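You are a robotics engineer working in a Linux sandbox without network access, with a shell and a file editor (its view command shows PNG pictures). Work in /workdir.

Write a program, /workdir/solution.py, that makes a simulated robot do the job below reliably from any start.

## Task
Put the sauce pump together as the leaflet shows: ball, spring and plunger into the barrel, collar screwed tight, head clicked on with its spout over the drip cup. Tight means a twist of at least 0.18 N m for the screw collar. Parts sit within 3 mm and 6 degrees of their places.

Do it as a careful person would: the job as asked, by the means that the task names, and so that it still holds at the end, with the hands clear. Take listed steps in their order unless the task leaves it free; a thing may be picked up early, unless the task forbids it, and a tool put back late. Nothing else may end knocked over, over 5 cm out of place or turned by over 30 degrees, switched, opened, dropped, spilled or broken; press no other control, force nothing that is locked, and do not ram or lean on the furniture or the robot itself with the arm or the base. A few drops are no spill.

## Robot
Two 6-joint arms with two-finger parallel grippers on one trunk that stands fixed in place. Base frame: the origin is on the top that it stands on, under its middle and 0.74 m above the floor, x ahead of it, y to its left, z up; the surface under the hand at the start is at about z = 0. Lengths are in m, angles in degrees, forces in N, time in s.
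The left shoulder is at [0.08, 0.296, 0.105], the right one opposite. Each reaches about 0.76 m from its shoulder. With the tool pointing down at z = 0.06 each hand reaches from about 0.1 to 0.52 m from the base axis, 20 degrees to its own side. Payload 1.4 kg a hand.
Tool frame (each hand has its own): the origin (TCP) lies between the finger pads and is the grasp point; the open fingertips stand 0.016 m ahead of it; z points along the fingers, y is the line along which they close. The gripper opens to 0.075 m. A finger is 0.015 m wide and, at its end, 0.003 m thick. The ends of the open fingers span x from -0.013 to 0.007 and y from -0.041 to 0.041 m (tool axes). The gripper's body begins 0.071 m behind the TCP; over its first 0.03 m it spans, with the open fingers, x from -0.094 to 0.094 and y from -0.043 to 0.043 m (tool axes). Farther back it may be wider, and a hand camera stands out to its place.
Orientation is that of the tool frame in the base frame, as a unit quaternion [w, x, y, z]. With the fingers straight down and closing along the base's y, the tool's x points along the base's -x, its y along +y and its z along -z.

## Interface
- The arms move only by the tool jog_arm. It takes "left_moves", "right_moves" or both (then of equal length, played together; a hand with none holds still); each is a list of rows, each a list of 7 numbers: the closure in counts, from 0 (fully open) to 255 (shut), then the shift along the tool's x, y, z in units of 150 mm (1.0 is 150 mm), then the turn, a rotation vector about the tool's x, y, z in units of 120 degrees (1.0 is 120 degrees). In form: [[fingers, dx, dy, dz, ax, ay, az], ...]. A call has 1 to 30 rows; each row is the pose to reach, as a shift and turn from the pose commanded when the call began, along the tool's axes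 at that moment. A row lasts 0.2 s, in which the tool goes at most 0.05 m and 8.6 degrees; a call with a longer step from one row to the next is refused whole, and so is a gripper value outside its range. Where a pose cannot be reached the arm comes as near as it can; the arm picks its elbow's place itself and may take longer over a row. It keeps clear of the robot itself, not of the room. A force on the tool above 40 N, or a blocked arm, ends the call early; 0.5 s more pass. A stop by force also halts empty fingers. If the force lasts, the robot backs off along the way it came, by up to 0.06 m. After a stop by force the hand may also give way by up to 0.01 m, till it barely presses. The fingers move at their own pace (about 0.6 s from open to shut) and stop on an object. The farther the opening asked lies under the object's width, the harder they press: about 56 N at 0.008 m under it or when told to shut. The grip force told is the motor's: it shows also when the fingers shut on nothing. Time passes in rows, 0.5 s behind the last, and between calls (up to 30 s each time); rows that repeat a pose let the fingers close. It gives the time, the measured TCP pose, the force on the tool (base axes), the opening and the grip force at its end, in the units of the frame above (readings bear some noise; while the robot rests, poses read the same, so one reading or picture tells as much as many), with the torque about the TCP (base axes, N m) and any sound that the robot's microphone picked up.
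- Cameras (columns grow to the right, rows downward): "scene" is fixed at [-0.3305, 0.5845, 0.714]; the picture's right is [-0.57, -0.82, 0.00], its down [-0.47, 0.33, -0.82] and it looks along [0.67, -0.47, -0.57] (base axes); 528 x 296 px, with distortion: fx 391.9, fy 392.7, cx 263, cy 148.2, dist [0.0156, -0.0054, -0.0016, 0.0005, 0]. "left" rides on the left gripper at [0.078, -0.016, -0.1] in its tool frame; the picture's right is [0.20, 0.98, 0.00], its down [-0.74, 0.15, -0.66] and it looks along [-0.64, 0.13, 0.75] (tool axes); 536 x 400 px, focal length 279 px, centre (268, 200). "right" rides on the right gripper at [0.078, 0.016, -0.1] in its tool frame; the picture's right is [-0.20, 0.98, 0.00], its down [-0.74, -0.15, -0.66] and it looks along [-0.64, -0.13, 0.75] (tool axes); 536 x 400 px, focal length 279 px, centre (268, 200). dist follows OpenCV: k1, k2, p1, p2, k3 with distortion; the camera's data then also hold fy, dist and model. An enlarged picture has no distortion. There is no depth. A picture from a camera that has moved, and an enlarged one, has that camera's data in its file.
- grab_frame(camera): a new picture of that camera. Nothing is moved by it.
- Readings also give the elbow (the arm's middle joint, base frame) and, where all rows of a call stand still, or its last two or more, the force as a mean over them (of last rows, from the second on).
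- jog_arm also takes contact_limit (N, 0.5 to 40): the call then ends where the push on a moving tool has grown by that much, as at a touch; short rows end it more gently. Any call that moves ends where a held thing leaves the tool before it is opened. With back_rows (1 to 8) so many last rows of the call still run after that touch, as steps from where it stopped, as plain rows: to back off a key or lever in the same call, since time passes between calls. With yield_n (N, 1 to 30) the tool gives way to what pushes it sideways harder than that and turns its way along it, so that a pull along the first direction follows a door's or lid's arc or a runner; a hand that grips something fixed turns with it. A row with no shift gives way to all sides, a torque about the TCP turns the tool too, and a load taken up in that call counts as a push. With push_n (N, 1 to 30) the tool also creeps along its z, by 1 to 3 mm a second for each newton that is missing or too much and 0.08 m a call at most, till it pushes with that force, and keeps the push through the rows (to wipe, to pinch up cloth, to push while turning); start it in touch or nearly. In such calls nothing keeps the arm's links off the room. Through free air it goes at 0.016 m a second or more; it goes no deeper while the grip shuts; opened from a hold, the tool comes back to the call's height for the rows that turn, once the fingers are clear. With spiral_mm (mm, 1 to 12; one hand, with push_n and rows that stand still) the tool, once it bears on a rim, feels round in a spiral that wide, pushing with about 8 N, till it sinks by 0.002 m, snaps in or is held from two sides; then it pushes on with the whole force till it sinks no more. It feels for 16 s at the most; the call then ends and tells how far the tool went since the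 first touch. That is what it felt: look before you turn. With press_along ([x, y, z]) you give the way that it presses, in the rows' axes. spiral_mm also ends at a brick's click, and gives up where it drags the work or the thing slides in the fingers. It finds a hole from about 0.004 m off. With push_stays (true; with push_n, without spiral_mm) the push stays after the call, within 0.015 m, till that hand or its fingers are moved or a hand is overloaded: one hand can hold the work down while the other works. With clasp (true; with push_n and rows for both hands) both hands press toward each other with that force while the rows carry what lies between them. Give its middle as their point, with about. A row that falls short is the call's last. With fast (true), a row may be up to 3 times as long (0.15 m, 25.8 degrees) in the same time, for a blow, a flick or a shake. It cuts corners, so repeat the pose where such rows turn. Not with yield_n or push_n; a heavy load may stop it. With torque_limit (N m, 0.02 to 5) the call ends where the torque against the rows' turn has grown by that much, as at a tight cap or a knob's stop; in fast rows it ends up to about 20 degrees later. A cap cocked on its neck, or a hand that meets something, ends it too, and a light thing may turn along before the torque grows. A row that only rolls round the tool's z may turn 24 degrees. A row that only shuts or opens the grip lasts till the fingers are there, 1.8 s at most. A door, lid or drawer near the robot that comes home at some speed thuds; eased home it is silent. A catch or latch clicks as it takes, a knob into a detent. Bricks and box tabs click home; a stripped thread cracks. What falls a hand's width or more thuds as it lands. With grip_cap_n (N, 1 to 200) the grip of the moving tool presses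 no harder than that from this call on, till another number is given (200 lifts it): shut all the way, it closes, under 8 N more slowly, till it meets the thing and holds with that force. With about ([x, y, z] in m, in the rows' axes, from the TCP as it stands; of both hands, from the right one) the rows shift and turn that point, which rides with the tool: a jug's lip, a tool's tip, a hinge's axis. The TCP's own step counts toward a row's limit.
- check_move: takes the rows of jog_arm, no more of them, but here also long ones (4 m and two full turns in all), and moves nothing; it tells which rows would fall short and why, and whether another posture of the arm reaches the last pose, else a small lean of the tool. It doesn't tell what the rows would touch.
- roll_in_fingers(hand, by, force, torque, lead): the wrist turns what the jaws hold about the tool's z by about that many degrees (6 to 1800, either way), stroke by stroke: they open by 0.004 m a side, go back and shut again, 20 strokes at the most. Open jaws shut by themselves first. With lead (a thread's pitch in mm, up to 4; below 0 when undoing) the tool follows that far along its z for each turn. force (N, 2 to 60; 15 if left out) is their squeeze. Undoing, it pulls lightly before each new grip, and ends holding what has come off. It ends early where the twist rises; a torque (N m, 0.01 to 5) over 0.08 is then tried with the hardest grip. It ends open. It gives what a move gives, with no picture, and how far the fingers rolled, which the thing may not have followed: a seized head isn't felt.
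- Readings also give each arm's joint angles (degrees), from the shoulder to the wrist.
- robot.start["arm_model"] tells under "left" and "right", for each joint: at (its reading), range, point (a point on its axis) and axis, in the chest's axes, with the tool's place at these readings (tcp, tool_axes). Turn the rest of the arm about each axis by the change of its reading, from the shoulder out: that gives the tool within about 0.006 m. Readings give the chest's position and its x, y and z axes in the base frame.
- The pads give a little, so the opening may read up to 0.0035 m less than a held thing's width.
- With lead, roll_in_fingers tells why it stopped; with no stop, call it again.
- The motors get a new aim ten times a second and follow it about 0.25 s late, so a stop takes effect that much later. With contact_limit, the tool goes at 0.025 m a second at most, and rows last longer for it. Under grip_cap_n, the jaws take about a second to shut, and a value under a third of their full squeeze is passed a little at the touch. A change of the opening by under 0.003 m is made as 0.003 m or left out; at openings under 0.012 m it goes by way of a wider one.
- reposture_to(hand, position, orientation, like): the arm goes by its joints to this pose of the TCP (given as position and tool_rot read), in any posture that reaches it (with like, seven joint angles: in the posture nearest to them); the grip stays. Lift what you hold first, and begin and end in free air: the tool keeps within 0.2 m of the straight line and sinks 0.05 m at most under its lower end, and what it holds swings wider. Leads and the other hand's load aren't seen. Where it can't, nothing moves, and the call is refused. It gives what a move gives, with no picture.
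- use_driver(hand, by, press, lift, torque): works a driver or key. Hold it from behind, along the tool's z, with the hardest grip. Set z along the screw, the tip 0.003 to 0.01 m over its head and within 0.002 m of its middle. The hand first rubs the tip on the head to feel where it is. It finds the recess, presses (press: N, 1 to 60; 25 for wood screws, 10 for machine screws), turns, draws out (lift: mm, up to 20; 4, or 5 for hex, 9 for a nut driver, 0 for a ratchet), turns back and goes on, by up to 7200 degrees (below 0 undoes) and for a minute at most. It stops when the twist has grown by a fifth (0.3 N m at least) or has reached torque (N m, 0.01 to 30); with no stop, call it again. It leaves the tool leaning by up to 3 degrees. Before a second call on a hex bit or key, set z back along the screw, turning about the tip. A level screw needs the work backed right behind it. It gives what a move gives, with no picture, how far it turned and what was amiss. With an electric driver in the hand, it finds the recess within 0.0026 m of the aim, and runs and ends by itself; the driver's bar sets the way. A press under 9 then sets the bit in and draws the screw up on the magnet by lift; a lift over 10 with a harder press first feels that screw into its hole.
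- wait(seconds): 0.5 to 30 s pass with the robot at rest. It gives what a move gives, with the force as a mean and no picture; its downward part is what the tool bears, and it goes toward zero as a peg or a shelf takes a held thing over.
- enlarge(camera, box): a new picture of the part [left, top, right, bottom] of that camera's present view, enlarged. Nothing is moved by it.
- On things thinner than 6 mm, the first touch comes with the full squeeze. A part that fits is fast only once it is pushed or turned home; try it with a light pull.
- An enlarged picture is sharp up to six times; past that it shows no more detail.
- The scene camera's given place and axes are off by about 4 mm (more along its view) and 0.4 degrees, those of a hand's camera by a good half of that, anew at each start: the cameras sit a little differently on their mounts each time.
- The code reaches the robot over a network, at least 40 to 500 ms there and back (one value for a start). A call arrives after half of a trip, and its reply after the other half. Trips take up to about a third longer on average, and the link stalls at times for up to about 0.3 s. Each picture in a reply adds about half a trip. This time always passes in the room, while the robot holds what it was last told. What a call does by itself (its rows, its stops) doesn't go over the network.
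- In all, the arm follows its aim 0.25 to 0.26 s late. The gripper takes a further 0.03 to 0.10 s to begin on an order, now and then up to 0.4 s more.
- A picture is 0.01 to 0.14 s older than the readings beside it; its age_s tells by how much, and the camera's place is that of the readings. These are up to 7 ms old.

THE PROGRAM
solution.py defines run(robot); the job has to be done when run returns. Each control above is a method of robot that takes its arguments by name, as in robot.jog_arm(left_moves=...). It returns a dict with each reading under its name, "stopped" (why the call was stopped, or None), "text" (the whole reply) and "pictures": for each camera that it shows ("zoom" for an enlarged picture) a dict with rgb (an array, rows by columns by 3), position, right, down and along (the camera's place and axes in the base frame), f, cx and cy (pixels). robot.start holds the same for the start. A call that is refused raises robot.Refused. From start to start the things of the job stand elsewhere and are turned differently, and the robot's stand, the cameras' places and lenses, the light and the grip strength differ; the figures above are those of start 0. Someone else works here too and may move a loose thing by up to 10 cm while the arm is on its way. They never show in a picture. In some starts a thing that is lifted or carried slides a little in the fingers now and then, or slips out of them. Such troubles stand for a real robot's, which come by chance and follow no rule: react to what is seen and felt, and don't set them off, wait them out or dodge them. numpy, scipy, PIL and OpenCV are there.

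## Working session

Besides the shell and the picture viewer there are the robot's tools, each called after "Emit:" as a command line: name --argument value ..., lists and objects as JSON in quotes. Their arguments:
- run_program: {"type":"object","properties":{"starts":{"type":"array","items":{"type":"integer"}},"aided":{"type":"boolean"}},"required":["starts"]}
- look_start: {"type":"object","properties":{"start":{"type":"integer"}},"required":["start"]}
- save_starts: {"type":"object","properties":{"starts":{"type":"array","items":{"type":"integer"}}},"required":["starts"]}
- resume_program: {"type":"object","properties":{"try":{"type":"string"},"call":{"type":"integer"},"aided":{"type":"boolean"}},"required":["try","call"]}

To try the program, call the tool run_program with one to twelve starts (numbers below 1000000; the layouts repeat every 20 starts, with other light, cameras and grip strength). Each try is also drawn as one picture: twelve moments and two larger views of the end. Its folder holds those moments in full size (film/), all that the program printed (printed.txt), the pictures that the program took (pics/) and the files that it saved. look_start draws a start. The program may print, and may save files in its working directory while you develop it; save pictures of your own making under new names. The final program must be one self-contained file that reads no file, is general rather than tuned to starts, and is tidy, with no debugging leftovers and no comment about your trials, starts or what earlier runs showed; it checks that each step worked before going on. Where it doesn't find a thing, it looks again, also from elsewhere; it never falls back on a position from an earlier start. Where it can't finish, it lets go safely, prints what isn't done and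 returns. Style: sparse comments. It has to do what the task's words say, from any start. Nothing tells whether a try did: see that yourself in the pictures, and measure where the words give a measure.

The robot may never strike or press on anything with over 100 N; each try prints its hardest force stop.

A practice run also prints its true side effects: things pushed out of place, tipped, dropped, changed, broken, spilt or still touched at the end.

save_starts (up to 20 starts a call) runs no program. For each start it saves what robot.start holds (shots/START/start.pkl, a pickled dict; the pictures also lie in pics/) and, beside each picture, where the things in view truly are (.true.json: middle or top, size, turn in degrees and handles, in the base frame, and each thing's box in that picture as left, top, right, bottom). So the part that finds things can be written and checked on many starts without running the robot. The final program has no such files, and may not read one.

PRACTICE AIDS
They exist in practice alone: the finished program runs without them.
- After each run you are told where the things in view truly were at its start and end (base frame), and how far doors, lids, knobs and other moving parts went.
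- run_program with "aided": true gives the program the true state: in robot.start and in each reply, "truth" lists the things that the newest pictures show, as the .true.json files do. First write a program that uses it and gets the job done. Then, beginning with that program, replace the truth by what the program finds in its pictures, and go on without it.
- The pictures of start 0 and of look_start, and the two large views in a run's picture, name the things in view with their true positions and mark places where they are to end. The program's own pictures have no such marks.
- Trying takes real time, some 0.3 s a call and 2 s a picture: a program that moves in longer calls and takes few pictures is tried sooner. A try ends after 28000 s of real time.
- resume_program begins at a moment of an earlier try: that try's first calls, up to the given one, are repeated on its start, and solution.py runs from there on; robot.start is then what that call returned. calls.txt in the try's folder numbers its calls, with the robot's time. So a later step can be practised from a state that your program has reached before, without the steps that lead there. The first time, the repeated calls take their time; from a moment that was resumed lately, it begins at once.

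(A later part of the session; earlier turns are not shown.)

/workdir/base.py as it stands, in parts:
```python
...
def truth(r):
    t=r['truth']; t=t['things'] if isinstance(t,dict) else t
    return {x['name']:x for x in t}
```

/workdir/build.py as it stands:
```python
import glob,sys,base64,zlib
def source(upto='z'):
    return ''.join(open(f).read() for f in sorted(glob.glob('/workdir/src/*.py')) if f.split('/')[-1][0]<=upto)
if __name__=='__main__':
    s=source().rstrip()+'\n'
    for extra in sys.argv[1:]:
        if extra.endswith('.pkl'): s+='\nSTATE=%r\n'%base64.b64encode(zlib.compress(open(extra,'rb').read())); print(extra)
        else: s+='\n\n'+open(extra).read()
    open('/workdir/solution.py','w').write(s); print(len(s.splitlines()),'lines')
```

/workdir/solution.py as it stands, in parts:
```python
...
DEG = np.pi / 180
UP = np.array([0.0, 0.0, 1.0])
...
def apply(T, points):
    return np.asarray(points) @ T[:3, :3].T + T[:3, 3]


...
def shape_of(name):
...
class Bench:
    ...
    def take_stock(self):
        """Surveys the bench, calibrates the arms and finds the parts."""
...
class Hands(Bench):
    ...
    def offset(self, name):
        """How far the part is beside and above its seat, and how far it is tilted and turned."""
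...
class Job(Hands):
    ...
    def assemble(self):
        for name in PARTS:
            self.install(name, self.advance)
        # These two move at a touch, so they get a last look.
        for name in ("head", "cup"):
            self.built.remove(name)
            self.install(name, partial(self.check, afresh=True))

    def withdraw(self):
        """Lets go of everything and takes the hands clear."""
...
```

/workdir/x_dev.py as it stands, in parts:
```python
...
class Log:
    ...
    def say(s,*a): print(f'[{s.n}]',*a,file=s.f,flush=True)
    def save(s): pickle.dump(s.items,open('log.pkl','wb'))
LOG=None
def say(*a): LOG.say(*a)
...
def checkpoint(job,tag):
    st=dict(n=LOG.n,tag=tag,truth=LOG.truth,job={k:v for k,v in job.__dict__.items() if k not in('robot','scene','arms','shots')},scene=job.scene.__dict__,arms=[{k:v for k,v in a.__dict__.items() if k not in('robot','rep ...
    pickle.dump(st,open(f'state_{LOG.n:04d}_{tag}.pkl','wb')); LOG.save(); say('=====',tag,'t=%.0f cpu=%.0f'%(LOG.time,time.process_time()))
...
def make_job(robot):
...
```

Emit:
run_program --starts '[14,15,16,17,18,19,28,31,25,30]' --aided true

```text
start 14: the program crashed; ended at 1 s after 1 calls; force stops 0; side effects: none; picture: runs/022_start14/film.png
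truly, at the start (base frame, m): sauce pump jar middle [0.28, 0.048, 0.054], turned 100.0 degrees; square pump lid middle [0.247, 0.28, 0.026], turned -36.0 degrees; pump barrel middle [0.408, 0.31, 0.069], turned 99.0 degrees; valve ball middle [0.395, -0.14, 0.027], turned -90.0 degrees; pump spring middle [0.469, -0.124, 0.011], turned 94.0 degrees; pump plunger middle [0.366, 0.294, 0.078], turned -84.0 degrees; portion ring middle [0.373, -0.083, 0.015], turned -108.0 degrees; drip cup middle [0.222, -0.102, 0.024], turned 93.0 degrees; screw collar middle [0.308, -0.111, 0.027], turned -68.0 degrees; spout head middle [0.29, -0.185, 0.022], turned -90.0 degrees; left pump board middle [0.311, 0.245, 0.02], turned -84.0 degrees; sauce pump leaflet middle [0.551, 0.302, 0.133], turned -90.0 degrees; right pump board middle [0.315, -0.14, 0.016], turned -90.0 degrees; napkin middle [0.399, -0.529, 0.021], its own corners [[0.52, -0.515, 0.001], [0.462, -0.596, 0.001], [0.266, -0.547, 0.001], [0.421, -0.435, 0.015]], 26% lying open
truly, at the end (base frame, m): sauce pump jar middle [0.28, 0.048, 0.054], turned 100.0 degrees; square pump lid middle [0.247, 0.28, 0.026], turned -36.0 degrees; pump barrel middle [0.408, 0.31, 0.069], turned 99.0 degrees; valve ball middle [0.395, -0.14, 0.027], turned -90.0 degrees; pump spring middle [0.469, -0.124, 0.011], turned 94.0 degrees; pump plunger middle [0.366, 0.294, 0.078], turned -84.0 degrees; portion ring middle [0.373, -0.083, 0.015], turned -108.0 degrees; drip cup middle [0.222, -0.102, 0.024], turned 93.0 degrees; screw collar middle [0.308, -0.111, 0.027], turned -68.0 degrees; spout head middle [0.29, -0.185, 0.022], turned -90.0 degrees; sauce pump leaflet middle [0.551, 0.302, 0.133], turned -90.0 degrees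; left pump board middle [0.311, 0.245, 0.02], turned -84.0 degrees; right pump board middle [0.315, -0.14, 0.016], turned -90.0 degrees; napkin middle [0.399, -0.529, 0.021], its own corners [[0.52, -0.515, 0.001], [0.462, -0.596, 0.001], [0.266, -0.547, 0.001], [0.421, -0.435, 0.015]], 26% lying open
Traceback (most recent call last):
  File "solution.py", line 2066, in run
    job.take_stock()
    ~~~~~~~~~~~~~~^^
  File "solution.py", line 1559, in take_stock
    scene, shots = self.scene, self.survey()
                               ~~~~~~~~~~~^^
  File "solution.py", line 1467, in survey
    arm.follow(joint_steps([arm.q, joints_for(arm.hand, pose(pointing(0, 13 * DEG), (*arm.reading[:2, 3], 0.19)))]))
    ~~~~~~~~~~^^^^^^^^^^^^^^^^^^^^^^^^^^^^^^^^^^^^^^^^^^^^^^^^^^^^^^^^^^^^^^^^^^^^^^^^^^^^^^^^^^^^^^^^^^^^^^^^^^^^^^
  File "solution.py", line 1163, in follow
    self.send(aims)
    ~~~~~~~~~^^^^^^
  File "solution.py", line 2121, in send_
    say(self.hand[0],len(aims),'at',self.tool()[:3,3]*1000,'F',self.force,'M',self.torque*10,'w %.1f g %.0f'%(self.width*1000,self.reply[self.hand+'_grip_force']),k or '',self.reply['stopped'] or '',{k:v for k,v in self.reply.items() if 'sound' in k or 'heard' in k} or '')
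    ~~~^^^^^^^^^^^^^^^^^^^^^^^^^^^^^^^^^^^^^^^^^^^^^^^^^^^^^^^^^^^^^^^^^^^^^^^^^^^^^^^^^^^^^^^^^^^^^^^^^^^^^^^^^^^^^^^^^^^^^^^^^^^^^^^^^^^^^^^^^^^^^^^^^^^^^^^^^^^^^^^^^^^^^^^^^^^^^^^^^^^^^^^^^^^^^^^^^^^^^^^^^^^^^^^^^^^^^^^^^^^^^^^^^^^^^^^^^^^^^^^^^^^^^^^^^^^^^^^^^^^^^^^^^^
  File "solution.py", line 2096, in say
    def say(*a): LOG.say(*a)
                 ^^^^^^^
AttributeError: 'NoneType' object has no attribute 'say'

start 15: the program crashed; ended at 1 s after 1 calls; force stops 0; side effects: none; picture: runs/022_start15/film.png
truly, at the start (base frame, m): sauce pump jar middle [0.253, 0.103, 0.054], turned 93.0 degrees; square pump lid middle [0.236, 0.311, 0.026], turned 28.0 degrees; pump barrel middle [0.292, 0.428, 0.017], turned -166.0 degrees; pump spring middle [0.413, -0.054, 0.039], turned -13.0 degrees; pump plunger middle [0.375, 0.323, 0.078], turned -92.0 degrees; portion ring middle [0.198, -0.003, 0.011], turned 60.0 degrees; drip cup middle [0.218, -0.07, 0.024], turned -10.0 degrees; screw collar middle [0.322, -0.036, 0.027], turned 83.0 degrees; spout head middle [0.29, -0.135, 0.022], turned -90.0 degrees; left pump board middle [0.314, 0.282, 0.02], turned -92.0 degrees; sauce pump leaflet middle [0.568, 0.396, 0.133], turned -85.0 degrees; napkin middle [0.399, -0.479, 0.021], its own corners [[0.52, -0.465, 0.001], [0.462, -0.546, 0.001], [0.266, -0.497, 0.001], [0.421, -0.385, 0.015]], 26% lying open; right pump board middle [0.315, -0.09, 0.016], turned -90.0 degrees
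truly, at the end (base frame, m): sauce pump jar middle [0.253, 0.103, 0.054], turned 93.0 degrees; square pump lid middle [0.236, 0.311, 0.026], turned 28.0 degrees; pump barrel middle [0.292, 0.428, 0.017], turned -166.0 degrees; pump plunger middle [0.375, 0.323, 0.078], turned -92.0 degrees; portion ring middle [0.198, -0.003, 0.011], turned 60.0 degrees; drip cup middle [0.218, -0.07, 0.024], turned -10.0 degrees; screw collar middle [0.322, -0.036, 0.027], turned 83.0 degrees; spout head middle [0.29, -0.135, 0.022], turned -90.0 degrees; left pump board middle [0.314, 0.282, 0.02], turned -92.0 degrees; napkin middle [0.399, -0.479, 0.021], its own corners [[0.52, -0.465, 0.001], [0.462, -0.546, 0.001], [0.266, -0.497, 0.001], [0.421, -0.385, 0.015]], 26% lying open; sauce pump leaflet middle [0.568, 0.396, 0.133], turned -85.0 degrees; right pump board middle [0.315, -0.09, 0.016], turned -90.0 degrees
Traceback (most recent call last):
  File "solution.py", line 2066, in run
    job.take_stock()
    ~~~~~~~~~~~~~~^^
  File "solution.py", line 1559, in take_stock
    scene, shots = self.scene, self.survey()
                               ~~~~~~~~~~~^^
  File "solution.py", line 1467, in survey
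    arm.follow(joint_steps([arm.q, joints_for(arm.hand, pose(pointing(0, 13 * DEG), (*arm.reading[:2, 3], 0.19)))]))
    ~~~~~~~~~~^^^^^^^^^^^^^^^^^^^^^^^^^^^^^^^^^^^^^^^^^^^^^^^^^^^^^^^^^^^^^^^^^^^^^^^^^^^^^^^^^^^^^^^^^^^^^^^^^^^^^^
  File "solution.py", line 1163, in follow
    self.send(aims)
    ~~~~~~~~~^^^^^^
  File "solution.py", line 2121, in send_
    say(self.hand[0],len(aims),'at',self.tool()[:3,3]*1000,'F',self.force,'M',self.torque*10,'w %.1f g %.0f'%(self.width*1000,self.reply[self.hand+'_grip_force']),k or '',self.reply['stopped'] or '',{k:v for k,v in self.reply.items() if 'sound' in k or 'heard' in k} or '')
    ~~~^^^^^^^^^^^^^^^^^^^^^^^^^^^^^^^^^^^^^^^^^^^^^^^^^^^^^^^^^^^^^^^^^^^^^^^^^^^^^^^^^^^^^^^^^^^^^^^^^^^^^^^^^^^^^^^^^^^^^^^^^^^^^^^^^^^^^^^^^^^^^^^^^^^^^^^^^^^^^^^^^^^^^^^^^^^^^^^^^^^^^^^^^^^^^^^^^^^^^^^^^^^^^^^^^^^^^^^^^^^^^^^^^^^^^^^^^^^^^^^^^^^^^^^^^^^^^^^^^^^^^^^^^^
  File "solution.py", line 2096, in say
    def say(*a): LOG.say(*a)
                 ^^^^^^^
AttributeError: 'NoneType' object has no attribute 'say'

start 16: the program crashed; ended at 1 s after 1 calls; force stops 0; side effects: none; picture: runs/022_start16/film.png
truly, at the start (base frame, m): sauce pump jar middle [0.276, 0.095, 0.054], turned -91.0 degrees; square pump lid middle [0.21, 0.269, 0.026], turned -133.0 degrees; pump barrel middle [0.371, 0.186, 0.062], turned 111.0 degrees; valve ball middle [0.345, -0.09, 0.027], turned -90.0 degrees; pump spring middle [0.294, -0.188, 0.03], turned 77.0 degrees; pump plunger middle [0.317, 0.34, 0.078], turned -89.0 degrees; portion ring middle [0.37, -0.146, 0.015], turned -116.0 degrees; drip cup middle [0.193, -0.05, 0.024], turned -90.0 degrees; screw collar middle [0.273, -0.033, 0.027], turned -175.0 degrees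; spout head middle [0.24, -0.135, 0.022], turned -90.0 degrees; left pump board middle [0.258, 0.296, 0.02], turned -89.0 degrees; sauce pump leaflet middle [0.531, 0.396, 0.133], turned -84.0 degrees; napkin middle [0.349, -0.479, 0.021], its own corners [[0.47, -0.465, 0.001], [0.412, -0.546, 0.001], [0.216, -0.497, 0.001], [0.371, -0.385, 0.015]], 26% lying open; right pump board middle [0.265, -0.09, 0.016], turned -90.0 degrees
truly, at the end (base frame, m): sauce pump jar middle [0.276, 0.095, 0.054], turned -91.0 degrees; square pump lid middle [0.21, 0.269, 0.026], turned -133.0 degrees; pump barrel middle [0.371, 0.186, 0.062], turned 111.0 degrees; valve ball middle [0.345, -0.09, 0.027], turned -90.0 degrees; pump spring middle [0.294, -0.188, 0.03], turned 77.0 degrees; pump plunger middle [0.317, 0.34, 0.078], turned -89.0 degrees; portion ring middle [0.37, -0.146, 0.015], turned -116.0 degrees; drip cup middle [0.193, -0.05, 0.024], turned -90.0 degrees; screw collar middle [0.273, -0.033, 0.027], turned -175.0 degrees; spout head middle [0.24, -0.135, 0.022], turned -90.0 degrees; sauce pump leaflet middle [0.531, 0.396, 0.133], turned -84.0 degrees; left pump board middle [0.258, 0.296, 0.02], turned -89.0 degrees; napkin middle [0.349, -0.479, 0.021], its own corners [[0.47, -0.465, 0.001], [0.412, -0.546, 0.001], [0.216, -0.497, 0.001], [0.371, -0.385, 0.015]], 26% lying open; right pump board middle [0.265, -0.09, 0.016], turned -90.0 degrees
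Traceback (most recent call last):
  File "solution.py", line 2066, in run
    job.take_stock()
    ~~~~~~~~~~~~~~^^
  File "solution.py", line 1559, in take_stock
    scene, shots = self.scene, self.survey()
                               ~~~~~~~~~~~^^
  File "solution.py", line 1467, in survey
    arm.follow(joint_steps([arm.q, joints_for(arm.hand, pose(pointing(0, 13 * DEG), (*arm.reading[:2, 3], 0.19)))]))
    ~~~~~~~~~~^^^^^^^^^^^^^^^^^^^^^^^^^^^^^^^^^^^^^^^^^^^^^^^^^^^^^^^^^^^^^^^^^^^^^^^^^^^^^^^^^^^^^^^^^^^^^^^^^^^^^^
  File "solution.py", line 1163, in follow
    self.send(aims)
    ~~~~~~~~~^^^^^^
  File "solution.py", line 2121, in send_
    say(self.hand[0],len(aims),'at',self.tool()[:3,3]*1000,'F',self.force,'M',self.torque*10,'w %.1f g %.0f'%(self.width*1000,self.reply[self.hand+'_grip_force']),k or '',self.reply['stopped'] or '',{k:v for k,v in self.reply.items() if 'sound' in k or 'heard' in k} or '')
    ~~~^^^^^^^^^^^^^^^^^^^^^^^^^^^^^^^^^^^^^^^^^^^^^^^^^^^^^^^^^^^^^^^^^^^^^^^^^^^^^^^^^^^^^^^^^^^^^^^^^^^^^^^^^^^^^^^^^^^^^^^^^^^^^^^^^^^^^^^^^^^^^^^^^^^^^^^^^^^^^^^^^^^^^^^^^^^^^^^^^^^^^^^^^^^^^^^^^^^^^^^^^^^^^^^^^^^^^^^^^^^^^^^^^^^^^^^^^^^^^^^^^^^^^^^^^^^^^^^^^^^^^^^^^^
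  File "solution.py", line 2096, in say
    def say(*a): LOG.say(*a)
                 ^^^^^^^
AttributeError: 'NoneType' object has no attribute 'say'

start 17: the program crashed; ended at 1 s after 1 calls; force stops 0; side effects: none; picture: runs/022_start17/film.png
truly, at the start (base frame, m): sauce pump jar middle [0.236, 0.044, 0.054], turned -94.0 degrees; square pump lid middle [0.207, 0.215, 0.026], turned 97.0 degrees; pump barrel middle [0.327, 0.195, 0.071], turned -92.0 degrees; pump spring middle [0.425, -0.045, 0.011], turned 94.0 degrees; pump plunger middle [0.329, 0.279, 0.078], turned -92.0 degrees; portion ring middle [0.393, -0.222, 0.006], turned -33.0 degrees; drip cup middle [0.166, -0.115, 0.024], turned -169.0 degrees; screw collar middle [0.289, -0.096, 0.027], turned -98.0 degrees; spout head middle [0.24, -0.185, 0.022], turned -90.0 degrees; sauce pump leaflet middle [0.512, 0.333, 0.133], turned -87.0 degrees; left pump board middle [0.268, 0.239, 0.02], turned -92.0 degrees; right pump board middle [0.265, -0.14, 0.016], turned -90.0 degrees; napkin middle [0.349, -0.529, 0.021], its own corners [[0.47, -0.515, 0.001], [0.412, -0.596, 0.001], [0.216, -0.547, 0.001], [0.371, -0.435, 0.015]], 26% lying open
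truly, at the end (base frame, m): sauce pump jar middle [0.236, 0.044, 0.054], turned -94.0 degrees; square pump lid middle [0.207, 0.215, 0.026], turned 97.0 degrees; pump barrel middle [0.327, 0.195, 0.071], turned -92.0 degrees; pump spring middle [0.425, -0.045, 0.011], turned 94.0 degrees; pump plunger middle [0.329, 0.279, 0.078], turned -92.0 degrees; portion ring middle [0.393, -0.222, 0.006], turned -33.0 degrees; drip cup middle [0.166, -0.115, 0.024], turned -169.0 degrees; screw collar middle [0.289, -0.096, 0.027], turned -98.0 degrees; spout head middle [0.24, -0.185, 0.022], turned -90.0 degrees; sauce pump leaflet middle [0.512, 0.333, 0.133], turned -87.0 degrees; left pump board middle [0.268, 0.239, 0.02], turned -92.0 degrees; right pump board middle [0.265, -0.14, 0.016], turned -90.0 degrees; napkin middle [0.349, -0.529, 0.021], its own corners [[0.47, -0.515, 0.001], [0.412, -0.596, 0.001], [0.216, -0.547, 0.001], [0.371, -0.435, 0.015]], 26% lying open
Traceback (most recent call last):
  File "solution.py", line 2066, in run
    job.take_stock()
    ~~~~~~~~~~~~~~^^
  File "solution.py", line 1559, in take_stock
    scene, shots = self.scene, self.survey()
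                               ~~~~~~~~~~~^^
  File "solution.py", line 1467, in survey
    arm.follow(joint_steps([arm.q, joints_for(arm.hand, pose(pointing(0, 13 * DEG), (*arm.reading[:2, 3], 0.19)))]))
    ~~~~~~~~~~^^^^^^^^^^^^^^^^^^^^^^^^^^^^^^^^^^^^^^^^^^^^^^^^^^^^^^^^^^^^^^^^^^^^^^^^^^^^^^^^^^^^^^^^^^^^^^^^^^^^^^
  File "solution.py", line 1163, in follow
    self.send(aims)
    ~~~~~~~~~^^^^^^
  File "solution.py", line 2121, in send_
    say(self.hand[0],len(aims),'at',self.tool()[:3,3]*1000,'F',self.force,'M',self.torque*10,'w %.1f g %.0f'%(self.width*1000,self.reply[self.hand+'_grip_force']),k or '',self.reply['stopped'] or '',{k:v for k,v in self.reply.items() if 'sound' in k or 'heard' in k} or '')
    ~~~^^^^^^^^^^^^^^^^^^^^^^^^^^^^^^^^^^^^^^^^^^^^^^^^^^^^^^^^^^^^^^^^^^^^^^^^^^^^^^^^^^^^^^^^^^^^^^^^^^^^^^^^^^^^^^^^^^^^^^^^^^^^^^^^^^^^^^^^^^^^^^^^^^^^^^^^^^^^^^^^^^^^^^^^^^^^^^^^^^^^^^^^^^^^^^^^^^^^^^^^^^^^^^^^^^^^^^^^^^^^^^^^^^^^^^^^^^^^^^^^^^^^^^^^^^^^^^^^^^^^^^^^^^
  File "solution.py", line 2096, in say
    def say(*a): LOG.say(*a)
                 ^^^^^^^
AttributeError: 'NoneType' object has no attribute 'say'

start 18: the program crashed; ended at 1 s after 1 calls; force stops 0; side effects: none; picture: runs/022_start18/film.png
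truly, at the start (base frame, m): sauce pump jar middle [0.25, 0.14, 0.054], turned -83.0 degrees; square pump lid middle [0.187, 0.345, 0.026], turned 171.0 degrees; pump barrel middle [0.325, 0.298, 0.071], turned -92.0 degrees; pump plunger middle [0.325, 0.382, 0.078], turned -90.0 degrees; portion ring middle [0.366, -0.138, 0.006], turned -120.0 degrees; drip cup middle [0.19, 0.009, 0.024], turned 6.0 degrees; screw collar middle [0.27, 0.002, 0.027], turned -90.0 degrees; spout head middle [0.24, -0.085, 0.022], turned -90.0 degrees; left pump board middle [0.266, 0.34, 0.02], turned -90.0 degrees; napkin middle [0.349, -0.429, 0.021], its own corners [[0.47, -0.415, 0.001], [0.412, -0.496, 0.001], [0.216, -0.447, 0.001], [0.371, -0.335, 0.015]], 26% lying open; sauce pump leaflet middle [0.501, 0.443, 0.133], turned -88.0 degrees; right pump board middle [0.265, -0.04, 0.016], turned -90.0 degrees
truly, at the end (base frame, m): sauce pump jar middle [0.25, 0.14, 0.054], turned -83.0 degrees; square pump lid middle [0.187, 0.345, 0.026], turned 171.0 degrees; pump barrel middle [0.325, 0.298, 0.071], turned -92.0 degrees; pump plunger middle [0.325, 0.382, 0.078], turned -90.0 degrees; portion ring middle [0.366, -0.138, 0.006], turned -120.0 degrees; drip cup middle [0.19, 0.009, 0.024], turned 6.0 degrees; screw collar middle [0.27, 0.002, 0.027], turned -90.0 degrees; spout head middle [0.24, -0.085, 0.022], turned -90.0 degrees; napkin middle [0.349, -0.429, 0.021], its own corners [[0.47, -0.415, 0.001], [0.412, -0.496, 0.001], [0.216, -0.447, 0.001], [0.371, -0.335, 0.015]], 26% lying open; sauce pump leaflet middle [0.501, 0.443, 0.133], turned -88.0 degrees; left pump board middle [0.266, 0.34, 0.02], turned -90.0 degrees; right pump board middle [0.265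, -0.04, 0.016], turned -90.0 degrees
Traceback (most recent call last):
  File "solution.py", line 2066, in run
    job.take_stock()
    ~~~~~~~~~~~~~~^^
  File "solution.py", line 1559, in take_stock
    scene, shots = self.scene, self.survey()
                               ~~~~~~~~~~~^^
  File "solution.py", line 1467, in survey
    arm.follow(joint_steps([arm.q, joints_for(arm.hand, pose(pointing(0, 13 * DEG), (*arm.reading[:2, 3], 0.19)))]))
    ~~~~~~~~~~^^^^^^^^^^^^^^^^^^^^^^^^^^^^^^^^^^^^^^^^^^^^^^^^^^^^^^^^^^^^^^^^^^^^^^^^^^^^^^^^^^^^^^^^^^^^^^^^^^^^^^
  File "solution.py", line 1163, in follow
    self.send(aims)
    ~~~~~~~~~^^^^^^
  File "solution.py", line 2121, in send_
    say(self.hand[0],len(aims),'at',self.tool()[:3,3]*1000,'F',self.force,'M',self.torque*10,'w %.1f g %.0f'%(self.width*1000,self.reply[self.hand+'_grip_force']),k or '',self.reply['stopped'] or '',{k:v for k,v in self.reply.items() if 'sound' in k or 'heard' in k} or '')
    ~~~^^^^^^^^^^^^^^^^^^^^^^^^^^^^^^^^^^^^^^^^^^^^^^^^^^^^^^^^^^^^^^^^^^^^^^^^^^^^^^^^^^^^^^^^^^^^^^^^^^^^^^^^^^^^^^^^^^^^^^^^^^^^^^^^^^^^^^^^^^^^^^^^^^^^^^^^^^^^^^^^^^^^^^^^^^^^^^^^^^^^^^^^^^^^^^^^^^^^^^^^^^^^^^^^^^^^^^^^^^^^^^^^^^^^^^^^^^^^^^^^^^^^^^^^^^^^^^^^^^^^^^^^^^
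  File "solution.py", line 2096, in say
    def say(*a): LOG.say(*a)
                 ^^^^^^^
AttributeError: 'NoneType' object has no attribute 'say'

start 19: the program crashed; ended at 1 s after 1 calls; force stops 0; side effects: none; picture: runs/022_start19/film.png
truly, at the start (base frame, m): sauce pump jar middle [0.263, 0.068, 0.054], turned -92.0 degrees; square pump lid middle [0.222, 0.263, 0.026], turned 92.0 degrees; pump barrel middle [0.364, 0.256, 0.069], turned -158.0 degrees; valve ball middle [0.345, -0.14, 0.027], turned -90.0 degrees; pump spring middle [0.352, -0.042, 0.03], turned -111.0 degrees; pump plunger middle [0.312, 0.305, 0.078], turned -79.0 degrees; portion ring middle [0.307, -0.233, 0.012], turned -90.0 degrees; drip cup middle [0.139, -0.055, 0.021], turned -88.0 degrees; screw collar middle [0.27, -0.098, 0.027], turned -90.0 degrees; spout head middle [0.24, -0.185, 0.022], turned -90.0 degrees; sauce pump leaflet middle [0.518, 0.281, 0.133], turned -94.0 degrees; left pump board middle [0.257, 0.256, 0.02], turned -83.0 degrees; right pump board middle [0.265, -0.14, 0.016], turned -90.0 degrees; napkin middle [0.349, -0.529, 0.021], its own corners [[0.47, -0.515, 0.001], [0.412, -0.596, 0.001], [0.216, -0.547, 0.001], [0.371, -0.435, 0.015]], 26% lying open
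truly, at the end (base frame, m): sauce pump jar middle [0.263, 0.068, 0.054], turned -92.0 degrees; square pump lid middle [0.222, 0.263, 0.026], turned 92.0 degrees; pump barrel middle [0.364, 0.256, 0.069], turned -158.0 degrees; valve ball middle [0.345, -0.14, 0.027], turned -90.0 degrees; pump spring middle [0.352, -0.042, 0.03], turned -111.0 degrees; pump plunger middle [0.312, 0.305, 0.078], turned -79.0 degrees; portion ring middle [0.307, -0.233, 0.012], turned -90.0 degrees; drip cup middle [0.139, -0.055, 0.021], turned -88.0 degrees; screw collar middle [0.27, -0.098, 0.027], turned -90.0 degrees; spout head middle [0.24, -0.185, 0.022], turned -90.0 degrees; sauce pump leaflet middle [0.518, 0.281, 0.133], turned -94.0 degrees; left pump board middle [0.257, 0.256, 0.02], turned -83.0 degrees; right pump board middle [0.265, -0.14, 0.016], turned -90.0 degrees; napkin middle [0.349, -0.529, 0.021], its own corners [[0.47, -0.515, 0.001], [0.412, -0.596, 0.001], [0.216, -0.547, 0.001], [0.371, -0.435, 0.015]], 26% lying open
Traceback (most recent call last):
  File "solution.py", line 2066, in run
    job.take_stock()
    ~~~~~~~~~~~~~~^^
  File "solution.py", line 1559, in take_stock
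    scene, shots = self.scene, self.survey()
                               ~~~~~~~~~~~^^
  File "solution.py", line 1467, in survey
    arm.follow(joint_steps([arm.q, joints_for(arm.hand, pose(pointing(0, 13 * DEG), (*arm.reading[:2, 3], 0.19)))]))
    ~~~~~~~~~~^^^^^^^^^^^^^^^^^^^^^^^^^^^^^^^^^^^^^^^^^^^^^^^^^^^^^^^^^^^^^^^^^^^^^^^^^^^^^^^^^^^^^^^^^^^^^^^^^^^^^^
  File "solution.py", line 1163, in follow
    self.send(aims)
    ~~~~~~~~~^^^^^^
  File "solution.py", line 2121, in send_
    say(self.hand[0],len(aims),'at',self.tool()[:3,3]*1000,'F',self.force,'M',self.torque*10,'w %.1f g %.0f'%(self.width*1000,self.reply[self.hand+'_grip_force']),k or '',self.reply['stopped'] or '',{k:v for k,v in self.reply.items() if 'sound' in k or 'heard' in k} or '')
    ~~~^^^^^^^^^^^^^^^^^^^^^^^^^^^^^^^^^^^^^^^^^^^^^^^^^^^^^^^^^^^^^^^^^^^^^^^^^^^^^^^^^^^^^^^^^^^^^^^^^^^^^^^^^^^^^^^^^^^^^^^^^^^^^^^^^^^^^^^^^^^^^^^^^^^^^^^^^^^^^^^^^^^^^^^^^^^^^^^^^^^^^^^^^^^^^^^^^^^^^^^^^^^^^^^^^^^^^^^^^^^^^^^^^^^^^^^^^^^^^^^^^^^^^^^^^^^^^^^^^^^^^^^^^^
  File "solution.py", line 2096, in say
    def say(*a): LOG.say(*a)
                 ^^^^^^^
AttributeError: 'NoneType' object has no attribute 'say'

start 28: the program crashed; ended at 2 s after 1 calls; force stops 0; side effects: none; picture: runs/022_start28/film.png
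truly, at the start (base frame, m): sauce pump jar middle [0.319, -0.059, 0.054], turned -93.0 degrees; square pump lid middle [0.196, 0.108, 0.025], turned 146.0 degrees; pump barrel middle [0.401, 0.29, 0.017], turned 10.0 degrees; valve ball middle [0.395, -0.24, 0.027], turned -90.0 degrees; pump spring middle [0.415, -0.187, 0.039], turned 134.0 degrees; pump plunger middle [0.375, 0.182, 0.078], turned -90.0 degrees; portion ring middle [0.426, -0.318, 0.015], turned 1.0 degrees; drip cup middle [0.243, -0.2, 0.024], turned -90.0 degrees; screw collar middle [0.32, -0.198, 0.027], turned -90.0 degrees; spout head middle [0.293, -0.311, 0.016], turned 142.0 degrees; right pump board middle [0.315, -0.24, 0.016], turned -90.0 degrees; left pump board middle [0.315, 0.14, 0.02], turned -90.0 degrees; sauce pump leaflet middle [0.582, 0.183, 0.133], turned -83.0 degrees; napkin middle [0.399, -0.629, 0.021], its own corners [[0.52, -0.615, 0.001], [0.462, -0.696, 0.001], [0.266, -0.647, 0.001], [0.421, -0.535, 0.015]], 26% lying open
truly, at the end (base frame, m): sauce pump jar middle [0.319, -0.059, 0.054], turned -93.0 degrees; square pump lid middle [0.196, 0.108, 0.025], turned 146.0 degrees; pump barrel middle [0.401, 0.29, 0.017], turned 10.0 degrees; valve ball middle [0.395, -0.24, 0.027], turned -90.0 degrees; pump spring middle [0.415, -0.187, 0.039], turned 134.0 degrees; pump plunger middle [0.375, 0.182, 0.078], turned -90.0 degrees; portion ring middle [0.426, -0.318, 0.015], turned 1.0 degrees; drip cup middle [0.243, -0.2, 0.024], turned -90.0 degrees; screw collar middle [0.32, -0.198, 0.027], turned -90.0 degrees; spout head middle [0.293, -0.311, 0.016], turned 142.0 degrees; right pump board middle [0.315, -0.24, 0.016], turned -90.0 degrees;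 sauce pump leaflet middle [0.582, 0.183, 0.133], turned -83.0 degrees; left pump board middle [0.315, 0.14, 0.02], turned -90.0 degrees; napkin middle [0.399, -0.629, 0.021], its own corners [[0.52, -0.615, 0.001], [0.462, -0.696, 0.001], [0.266, -0.647, 0.001], [0.421, -0.535, 0.015]], 26% lying open
Traceback (most recent call last):
  File "solution.py", line 2066, in run
    job.take_stock()
    ~~~~~~~~~~~~~~^^
  File "solution.py", line 1559, in take_stock
    scene, shots = self.scene, self.survey()
                               ~~~~~~~~~~~^^
  File "solution.py", line 1467, in survey
    arm.follow(joint_steps([arm.q, joints_for(arm.hand, pose(pointing(0, 13 * DEG), (*arm.reading[:2, 3], 0.19)))]))
    ~~~~~~~~~~^^^^^^^^^^^^^^^^^^^^^^^^^^^^^^^^^^^^^^^^^^^^^^^^^^^^^^^^^^^^^^^^^^^^^^^^^^^^^^^^^^^^^^^^^^^^^^^^^^^^^^
  File "solution.py", line 1163, in follow
    self.send(aims)
    ~~~~~~~~~^^^^^^
  File "solution.py", line 2121, in send_
    say(self.hand[0],len(aims),'at',self.tool()[:3,3]*1000,'F',self.force,'M',self.torque*10,'w %.1f g %.0f'%(self.width*1000,self.reply[self.hand+'_grip_force']),k or '',self.reply['stopped'] or '',{k:v for k,v in self.reply.items() if 'sound' in k or 'heard' in k} or '')
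    ~~~^^^^^^^^^^^^^^^^^^^^^^^^^^^^^^^^^^^^^^^^^^^^^^^^^^^^^^^^^^^^^^^^^^^^^^^^^^^^^^^^^^^^^^^^^^^^^^^^^^^^^^^^^^^^^^^^^^^^^^^^^^^^^^^^^^^^^^^^^^^^^^^^^^^^^^^^^^^^^^^^^^^^^^^^^^^^^^^^^^^^^^^^^^^^^^^^^^^^^^^^^^^^^^^^^^^^^^^^^^^^^^^^^^^^^^^^^^^^^^^^^^^^^^^^^^^^^^^^^^^^^^^^^^
  File "solution.py", line 2096, in say
    def say(*a): LOG.say(*a)
                 ^^^^^^^
AttributeError: 'NoneType' object has no attribute 'say'

start 31: the program crashed; ended at 1 s after 1 calls; force stops 0; side effects: none; picture: runs/022_start31/film.png
truly, at the start (base frame, m): sauce pump jar middle [0.317, 0.022, 0.054], turned -92.0 degrees; square pump lid middle [0.229, 0.184, 0.026], turned -84.0 degrees; pump barrel middle [0.417, 0.162, 0.069], turned -108.0 degrees; valve ball middle [0.408, -0.203, 0.027], turned -92.0 degrees; pump spring middle [0.37, -0.161, 0.039], turned 164.0 degrees; pump plunger middle [0.375, 0.232, 0.078], turned -90.0 degrees; portion ring middle [0.43, -0.273, 0.015], turned 14.0 degrees; drip cup middle [0.236, -0.153, 0.024], turned -4.0 degrees; screw collar middle [0.342, -0.283, 0.027], turned 46.0 degrees; spout head middle [0.228, -0.263, 0.013], turned 50.0 degrees; left pump board middle [0.315, 0.19, 0.02], turned -90.0 degrees; right pump board middle [0.328, -0.199, 0.016], turned -92.0 degrees; sauce pump leaflet middle [0.579, 0.254, 0.133], turned -85.0 degrees; napkin middle [0.399, -0.579, 0.021], its own corners [[0.52, -0.565, 0.001], [0.462, -0.646, 0.001], [0.266, -0.597, 0.001], [0.421, -0.485, 0.015]], 26% lying open
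truly, at the end (base frame, m): sauce pump jar middle [0.317, 0.022, 0.054], turned -92.0 degrees; square pump lid middle [0.229, 0.184, 0.026], turned -84.0 degrees; pump barrel middle [0.417, 0.162, 0.069], turned -108.0 degrees; valve ball middle [0.408, -0.203, 0.027], turned -92.0 degrees; pump spring middle [0.37, -0.161, 0.039], turned 164.0 degrees; pump plunger middle [0.375, 0.232, 0.078], turned -90.0 degrees; portion ring middle [0.43, -0.273, 0.015], turned 14.0 degrees; drip cup middle [0.236, -0.153, 0.024], turned -4.0 degrees; screw collar middle [0.342, -0.283, 0.027], turned 46.0 degrees; spout head middle [0.228, -0.263, 0.013], turned 50.0 degrees; right pump board middle [0.328, -0.199, 0.016], turned -92.0 degrees; sauce pump leaflet middle [0.579, 0.254, 0.133], turned -85.0 degrees; left pump board middle [0.315, 0.19, 0.02], turned -90.0 degrees; napkin middle [0.399, -0.579, 0.021], its own corners [[0.52, -0.565, 0.001], [0.462, -0.646, 0.001], [0.266, -0.597, 0.001], [0.421, -0.485, 0.015]], 26% lying open
Traceback (most recent call last):
  File "solution.py", line 2066, in run
    job.take_stock()
    ~~~~~~~~~~~~~~^^
  File "solution.py", line 1559, in take_stock
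    scene, shots = self.scene, self.survey()
                               ~~~~~~~~~~~^^
  File "solution.py", line 1467, in survey
    arm.follow(joint_steps([arm.q, joints_for(arm.hand, pose(pointing(0, 13 * DEG), (*arm.reading[:2, 3], 0.19)))]))
    ~~~~~~~~~~^^^^^^^^^^^^^^^^^^^^^^^^^^^^^^^^^^^^^^^^^^^^^^^^^^^^^^^^^^^^^^^^^^^^^^^^^^^^^^^^^^^^^^^^^^^^^^^^^^^^^^
  File "solution.py", line 1163, in follow
    self.send(aims)
    ~~~~~~~~~^^^^^^
  File "solution.py", line 2121, in send_
    say(self.hand[0],len(aims),'at',self.tool()[:3,3]*1000,'F',self.force,'M',self.torque*10,'w %.1f g %.0f'%(self.width*1000,self.reply[self.hand+'_grip_force']),k or '',self.reply['stopped'] or '',{k:v for k,v in self.reply.items() if 'sound' in k or 'heard' in k} or '')
    ~~~^^^^^^^^^^^^^^^^^^^^^^^^^^^^^^^^^^^^^^^^^^^^^^^^^^^^^^^^^^^^^^^^^^^^^^^^^^^^^^^^^^^^^^^^^^^^^^^^^^^^^^^^^^^^^^^^^^^^^^^^^^^^^^^^^^^^^^^^^^^^^^^^^^^^^^^^^^^^^^^^^^^^^^^^^^^^^^^^^^^^^^^^^^^^^^^^^^^^^^^^^^^^^^^^^^^^^^^^^^^^^^^^^^^^^^^^^^^^^^^^^^^^^^^^^^^^^^^^^^^^^^^^^^
  File "solution.py", line 2096, in say
    def say(*a): LOG.say(*a)
                 ^^^^^^^
AttributeError: 'NoneType' object has no attribute 'say'

start 25: the program crashed; ended at 2 s after 1 calls; force stops 0; side effects: none; picture: runs/022_start25/film.png
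truly, at the start (base frame, m): sauce pump jar middle [0.207, 0.05, 0.054], turned -95.0 degrees; square pump lid middle [0.197, 0.212, 0.026], turned -110.0 degrees; pump barrel middle [0.355, 0.387, 0.017], turned 173.0 degrees; valve ball middle [0.395, -0.14, 0.027], turned -90.0 degrees; pump spring middle [0.424, -0.078, 0.039], turned -52.0 degrees; pump plunger middle [0.378, 0.278, 0.078], turned -93.0 degrees; portion ring middle [0.408, -0.233, 0.012], turned 75.0 degrees; drip cup middle [0.191, -0.086, 0.022], turned -19.0 degrees; screw collar middle [0.331, -0.165, 0.027], turned -8.0 degrees; spout head middle [0.221, -0.176, 0.016], turned 77.0 degrees; left pump board middle [0.316, 0.239, 0.02], turned -93.0 degrees; sauce pump leaflet middle [0.586, 0.308, 0.133], turned -85.0 degrees; right pump board middle [0.315, -0.14, 0.016], turned -90.0 degrees; napkin middle [0.399, -0.529, 0.021], its own corners [[0.52, -0.515, 0.001], [0.462, -0.596, 0.001], [0.266, -0.547, 0.001], [0.421, -0.435, 0.015]], 26% lying open
truly, at the end (base frame, m): sauce pump jar middle [0.207, 0.05, 0.054], turned -95.0 degrees; square pump lid middle [0.197, 0.212, 0.026], turned -110.0 degrees; pump barrel middle [0.355, 0.387, 0.017], turned 173.0 degrees; valve ball middle [0.395, -0.14, 0.027], turned -90.0 degrees; pump spring middle [0.424, -0.078, 0.039], turned -52.0 degrees; pump plunger middle [0.378, 0.278, 0.078], turned -93.0 degrees; portion ring middle [0.408, -0.233, 0.012], turned 75.0 degrees; drip cup middle [0.191, -0.086, 0.022], turned -19.0 degrees; screw collar middle [0.331, -0.165, 0.027], turned -8.0 degrees; spout head middle [0.221, -0.176, 0.016], turned 77.0 degrees; left pump board middle [0.316, 0.239, 0.02], turned -93.0 degrees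; right pump board middle [0.315, -0.14, 0.016], turned -90.0 degrees; sauce pump leaflet middle [0.586, 0.308, 0.133], turned -85.0 degrees; napkin middle [0.399, -0.529, 0.021], its own corners [[0.52, -0.515, 0.001], [0.462, -0.596, 0.001], [0.266, -0.547, 0.001], [0.421, -0.435, 0.015]], 26% lying open
Traceback (most recent call last):
  File "solution.py", line 2066, in run
    job.take_stock()
    ~~~~~~~~~~~~~~^^
  File "solution.py", line 1559, in take_stock
    scene, shots = self.scene, self.survey()
                               ~~~~~~~~~~~^^
  File "solution.py", line 1467, in survey
    arm.follow(joint_steps([arm.q, joints_for(arm.hand, pose(pointing(0, 13 * DEG), (*arm.reading[:2, 3], 0.19)))]))
    ~~~~~~~~~~^^^^^^^^^^^^^^^^^^^^^^^^^^^^^^^^^^^^^^^^^^^^^^^^^^^^^^^^^^^^^^^^^^^^^^^^^^^^^^^^^^^^^^^^^^^^^^^^^^^^^^
  File "solution.py", line 1163, in follow
    self.send(aims)
    ~~~~~~~~~^^^^^^
  File "solution.py", line 2121, in send_
    say(self.hand[0],len(aims),'at',self.tool()[:3,3]*1000,'F',self.force,'M',self.torque*10,'w %.1f g %.0f'%(self.width*1000,self.reply[self.hand+'_grip_force']),k or '',self.reply['stopped'] or '',{k:v for k,v in self.reply.items() if 'sound' in k or 'heard' in k} or '')
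    ~~~^^^^^^^^^^^^^^^^^^^^^^^^^^^^^^^^^^^^^^^^^^^^^^^^^^^^^^^^^^^^^^^^^^^^^^^^^^^^^^^^^^^^^^^^^^^^^^^^^^^^^^^^^^^^^^^^^^^^^^^^^^^^^^^^^^^^^^^^^^^^^^^^^^^^^^^^^^^^^^^^^^^^^^^^^^^^^^^^^^^^^^^^^^^^^^^^^^^^^^^^^^^^^^^^^^^^^^^^^^^^^^^^^^^^^^^^^^^^^^^^^^^^^^^^^^^^^^^^^^^^^^^^^^
  File "solution.py", line 2096, in say
    def say(*a): LOG.say(*a)
                 ^^^^^^^
AttributeError: 'NoneType' object has no attribute 'say'

start 30: the program crashed; ended at 1 s after 1 calls; force stops 0; side effects: none; picture: runs/022_start30/film.png
truly, at the start (base frame, m): sauce pump jar middle [0.289, 0.132, 0.054], turned -90.0 degrees; square pump lid middle [0.189, 0.379, 0.026], turned -170.0 degrees; pump barrel middle [0.36, 0.226, 0.061], turned -86.0 degrees; pump spring middle [0.366, 0.011, 0.039], turned -93.0 degrees; pump plunger middle [0.325, 0.382, 0.078], turned -90.0 degrees; portion ring middle [0.142, -0.086, 0.012], turned 112.0 degrees; drip cup middle [0.14, -0.014, 0.022], turned 32.0 degrees; screw collar middle [0.285, 0.004, 0.027], turned -175.0 degrees; spout head middle [0.239, -0.086, 0.022], turned -89.0 degrees; left pump board middle [0.265, 0.34, 0.02], turned -90.0 degrees; napkin middle [0.349, -0.429, 0.021], its own corners [[0.47, -0.415, 0.001], [0.412, -0.496, 0.001], [0.216, -0.447, 0.001], [0.371, -0.335, 0.015]], 26% lying open; sauce pump leaflet middle [0.53, 0.41, 0.133], turned -94.0 degrees; right pump board middle [0.263, -0.041, 0.016], turned -89.0 degrees
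truly, at the end (base frame, m): sauce pump jar middle [0.289, 0.132, 0.054], turned -90.0 degrees; square pump lid middle [0.189, 0.379, 0.026], turned -170.0 degrees; pump barrel middle [0.36, 0.226, 0.061], turned -86.0 degrees; pump spring middle [0.366, 0.011, 0.039], turned -93.0 degrees; pump plunger middle [0.325, 0.382, 0.078], turned -90.0 degrees; portion ring middle [0.142, -0.086, 0.012], turned 112.0 degrees; drip cup middle [0.14, -0.014, 0.022], turned 32.0 degrees; screw collar middle [0.285, 0.004, 0.027], turned -175.0 degrees; spout head middle [0.239, -0.086, 0.022], turned -89.0 degrees; napkin middle [0.349, -0.429, 0.021], its own corners [[0.47, -0.415, 0.001], [0.412, -0.496, 0.001], [0.216, -0.447, 0.001], [0.371, -0.335, 0.015]], 26% lying open; sauce pump leaflet middle [0.53, 0.41, 0.133], turned -94.0 degrees; left pump board middle [0.265, 0.34, 0.02], turned -90.0 degrees; right pump board middle [0.263, -0.041, 0.016], turned -89.0 degrees
Traceback (most recent call last):
  File "solution.py", line 2066, in run
    job.take_stock()
    ~~~~~~~~~~~~~~^^
  File "solution.py", line 1559, in take_stock
    scene, shots = self.scene, self.survey()
                               ~~~~~~~~~~~^^
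  File "solution.py", line 1467, in survey
    arm.follow(joint_steps([arm.q, joints_for(arm.hand, pose(pointing(0, 13 * DEG), (*arm.reading[:2, 3], 0.19)))]))
    ~~~~~~~~~~^^^^^^^^^^^^^^^^^^^^^^^^^^^^^^^^^^^^^^^^^^^^^^^^^^^^^^^^^^^^^^^^^^^^^^^^^^^^^^^^^^^^^^^^^^^^^^^^^^^^^^
  File "solution.py", line 1163, in follow
    self.send(aims)
    ~~~~~~~~~^^^^^^
  File "solution.py", line 2121, in send_
    say(self.hand[0],len(aims),'at',self.tool()[:3,3]*1000,'F',self.force,'M',self.torque*10,'w %.1f g %.0f'%(self.width*1000,self.reply[self.hand+'_grip_force']),k or '',self.reply['stopped'] or '',{k:v for k,v in self.reply.items() if 'sound' in k or 'heard' in k} or '')
    ~~~^^^^^^^^^^^^^^^^^^^^^^^^^^^^^^^^^^^^^^^^^^^^^^^^^^^^^^^^^^^^^^^^^^^^^^^^^^^^^^^^^^^^^^^^^^^^^^^^^^^^^^^^^^^^^^^^^^^^^^^^^^^^^^^^^^^^^^^^^^^^^^^^^^^^^^^^^^^^^^^^^^^^^^^^^^^^^^^^^^^^^^^^^^^^^^^^^^^^^^^^^^^^^^^^^^^^^^^^^^^^^^^^^^^^^^^^^^^^^^^^^^^^^^^^^^^^^^^^^^^^^^^^^^
  File "solution.py", line 2096, in say
    def say(*a): LOG.say(*a)
                 ^^^^^^^
AttributeError: 'NoneType' object has no attribute 'say'
```

```bash
cd /workdir && wc -c x2.py; cat > x2.py <<'EOF'
UPTO=None
def brief(n):
    t=LOG.truth.get(n); return f"{n}{t['centre']}y{t['yaw']}t{t['tilt']}" if t else ''
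def wrap_(cls,fn,after=None):
    old=getattr(cls,fn)
    def new(self,*a,**k):
        tag=fn+' '+(a[0] if a and isinstance(a[0],str) else '')
        say('>',tag)
        try: r=old(self,*a,**k)
        except Setback as e: say('!!',tag,e); raise
        if after: say('<',tag,after(self,r,*a))
        return r
    setattr(cls,fn,new)
def off_(j,n): return (np.array(j.offset(n))*[1000,1000,1/DEG,1/DEG] if n in j.scene.poses and 'jar' in j.scene.poses else 'lost',brief(n))
wrap_(Job,'check',lambda j,r,n,*a:off_(j,n)); wrap_(Job,'lower',lambda j,r,n,*a:('%.1f'%(r*1000),brief(n))); wrap_(Job,'find'); wrap_(Job,'confirm',lambda j,r,n,T,*a:(r,apply(j.scene.poses.get(n,T),shape_of(n).middle)*1000,brief(n)))
wrap_(Job,'set_down'); wrap_(Job,'wiggle'); wrap_(Job,'screw',lambda j,r:j.tight); wrap_(Job,'settle_head'); wrap_(Job,'carry'); wrap_(Job,'line_up')
wrap_(Job,'grasp',lambda j,r,n,m:(m.arm.hand,'cost %.1f tilt %.0f'%(m.cost,np.degrees(np.arccos(-m.take[2,2])))))
_install=Job.install
def install_(job,name,action):
    if name in job.built: return
    _install(job,name,action); checkpoint(job,name)
Job.install=install_
def run(robot):
    job=make_job(robot)
    try:
        if not job.scene.poses: job.take_stock(); checkpoint(job,'survey')
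        job.assemble()
    except Setback as e: print('GIVING UP',e); say('!! giving up',e)
    except Exception: print(traceback.format_exc()[-200:]); say(traceback.format_exc())
    try: job.withdraw(); print('built',len(job.built)-1,'cpu %.0f'%time.process_time())
    except Exception: print('CRASH'); say(traceback.format_exc())
    finally: LOG.save()
EOF
cp x2.py x_dev.py bak/; python3 build.py x_dev.py x2.py; python3 -c "
import runpy; g=runpy.run_path('solution.py'); print(g['run'].__code__.co_firstlineno)"; rm -rf runs/022_*
```

```text
0 x2.py
2189 lines
2180
```

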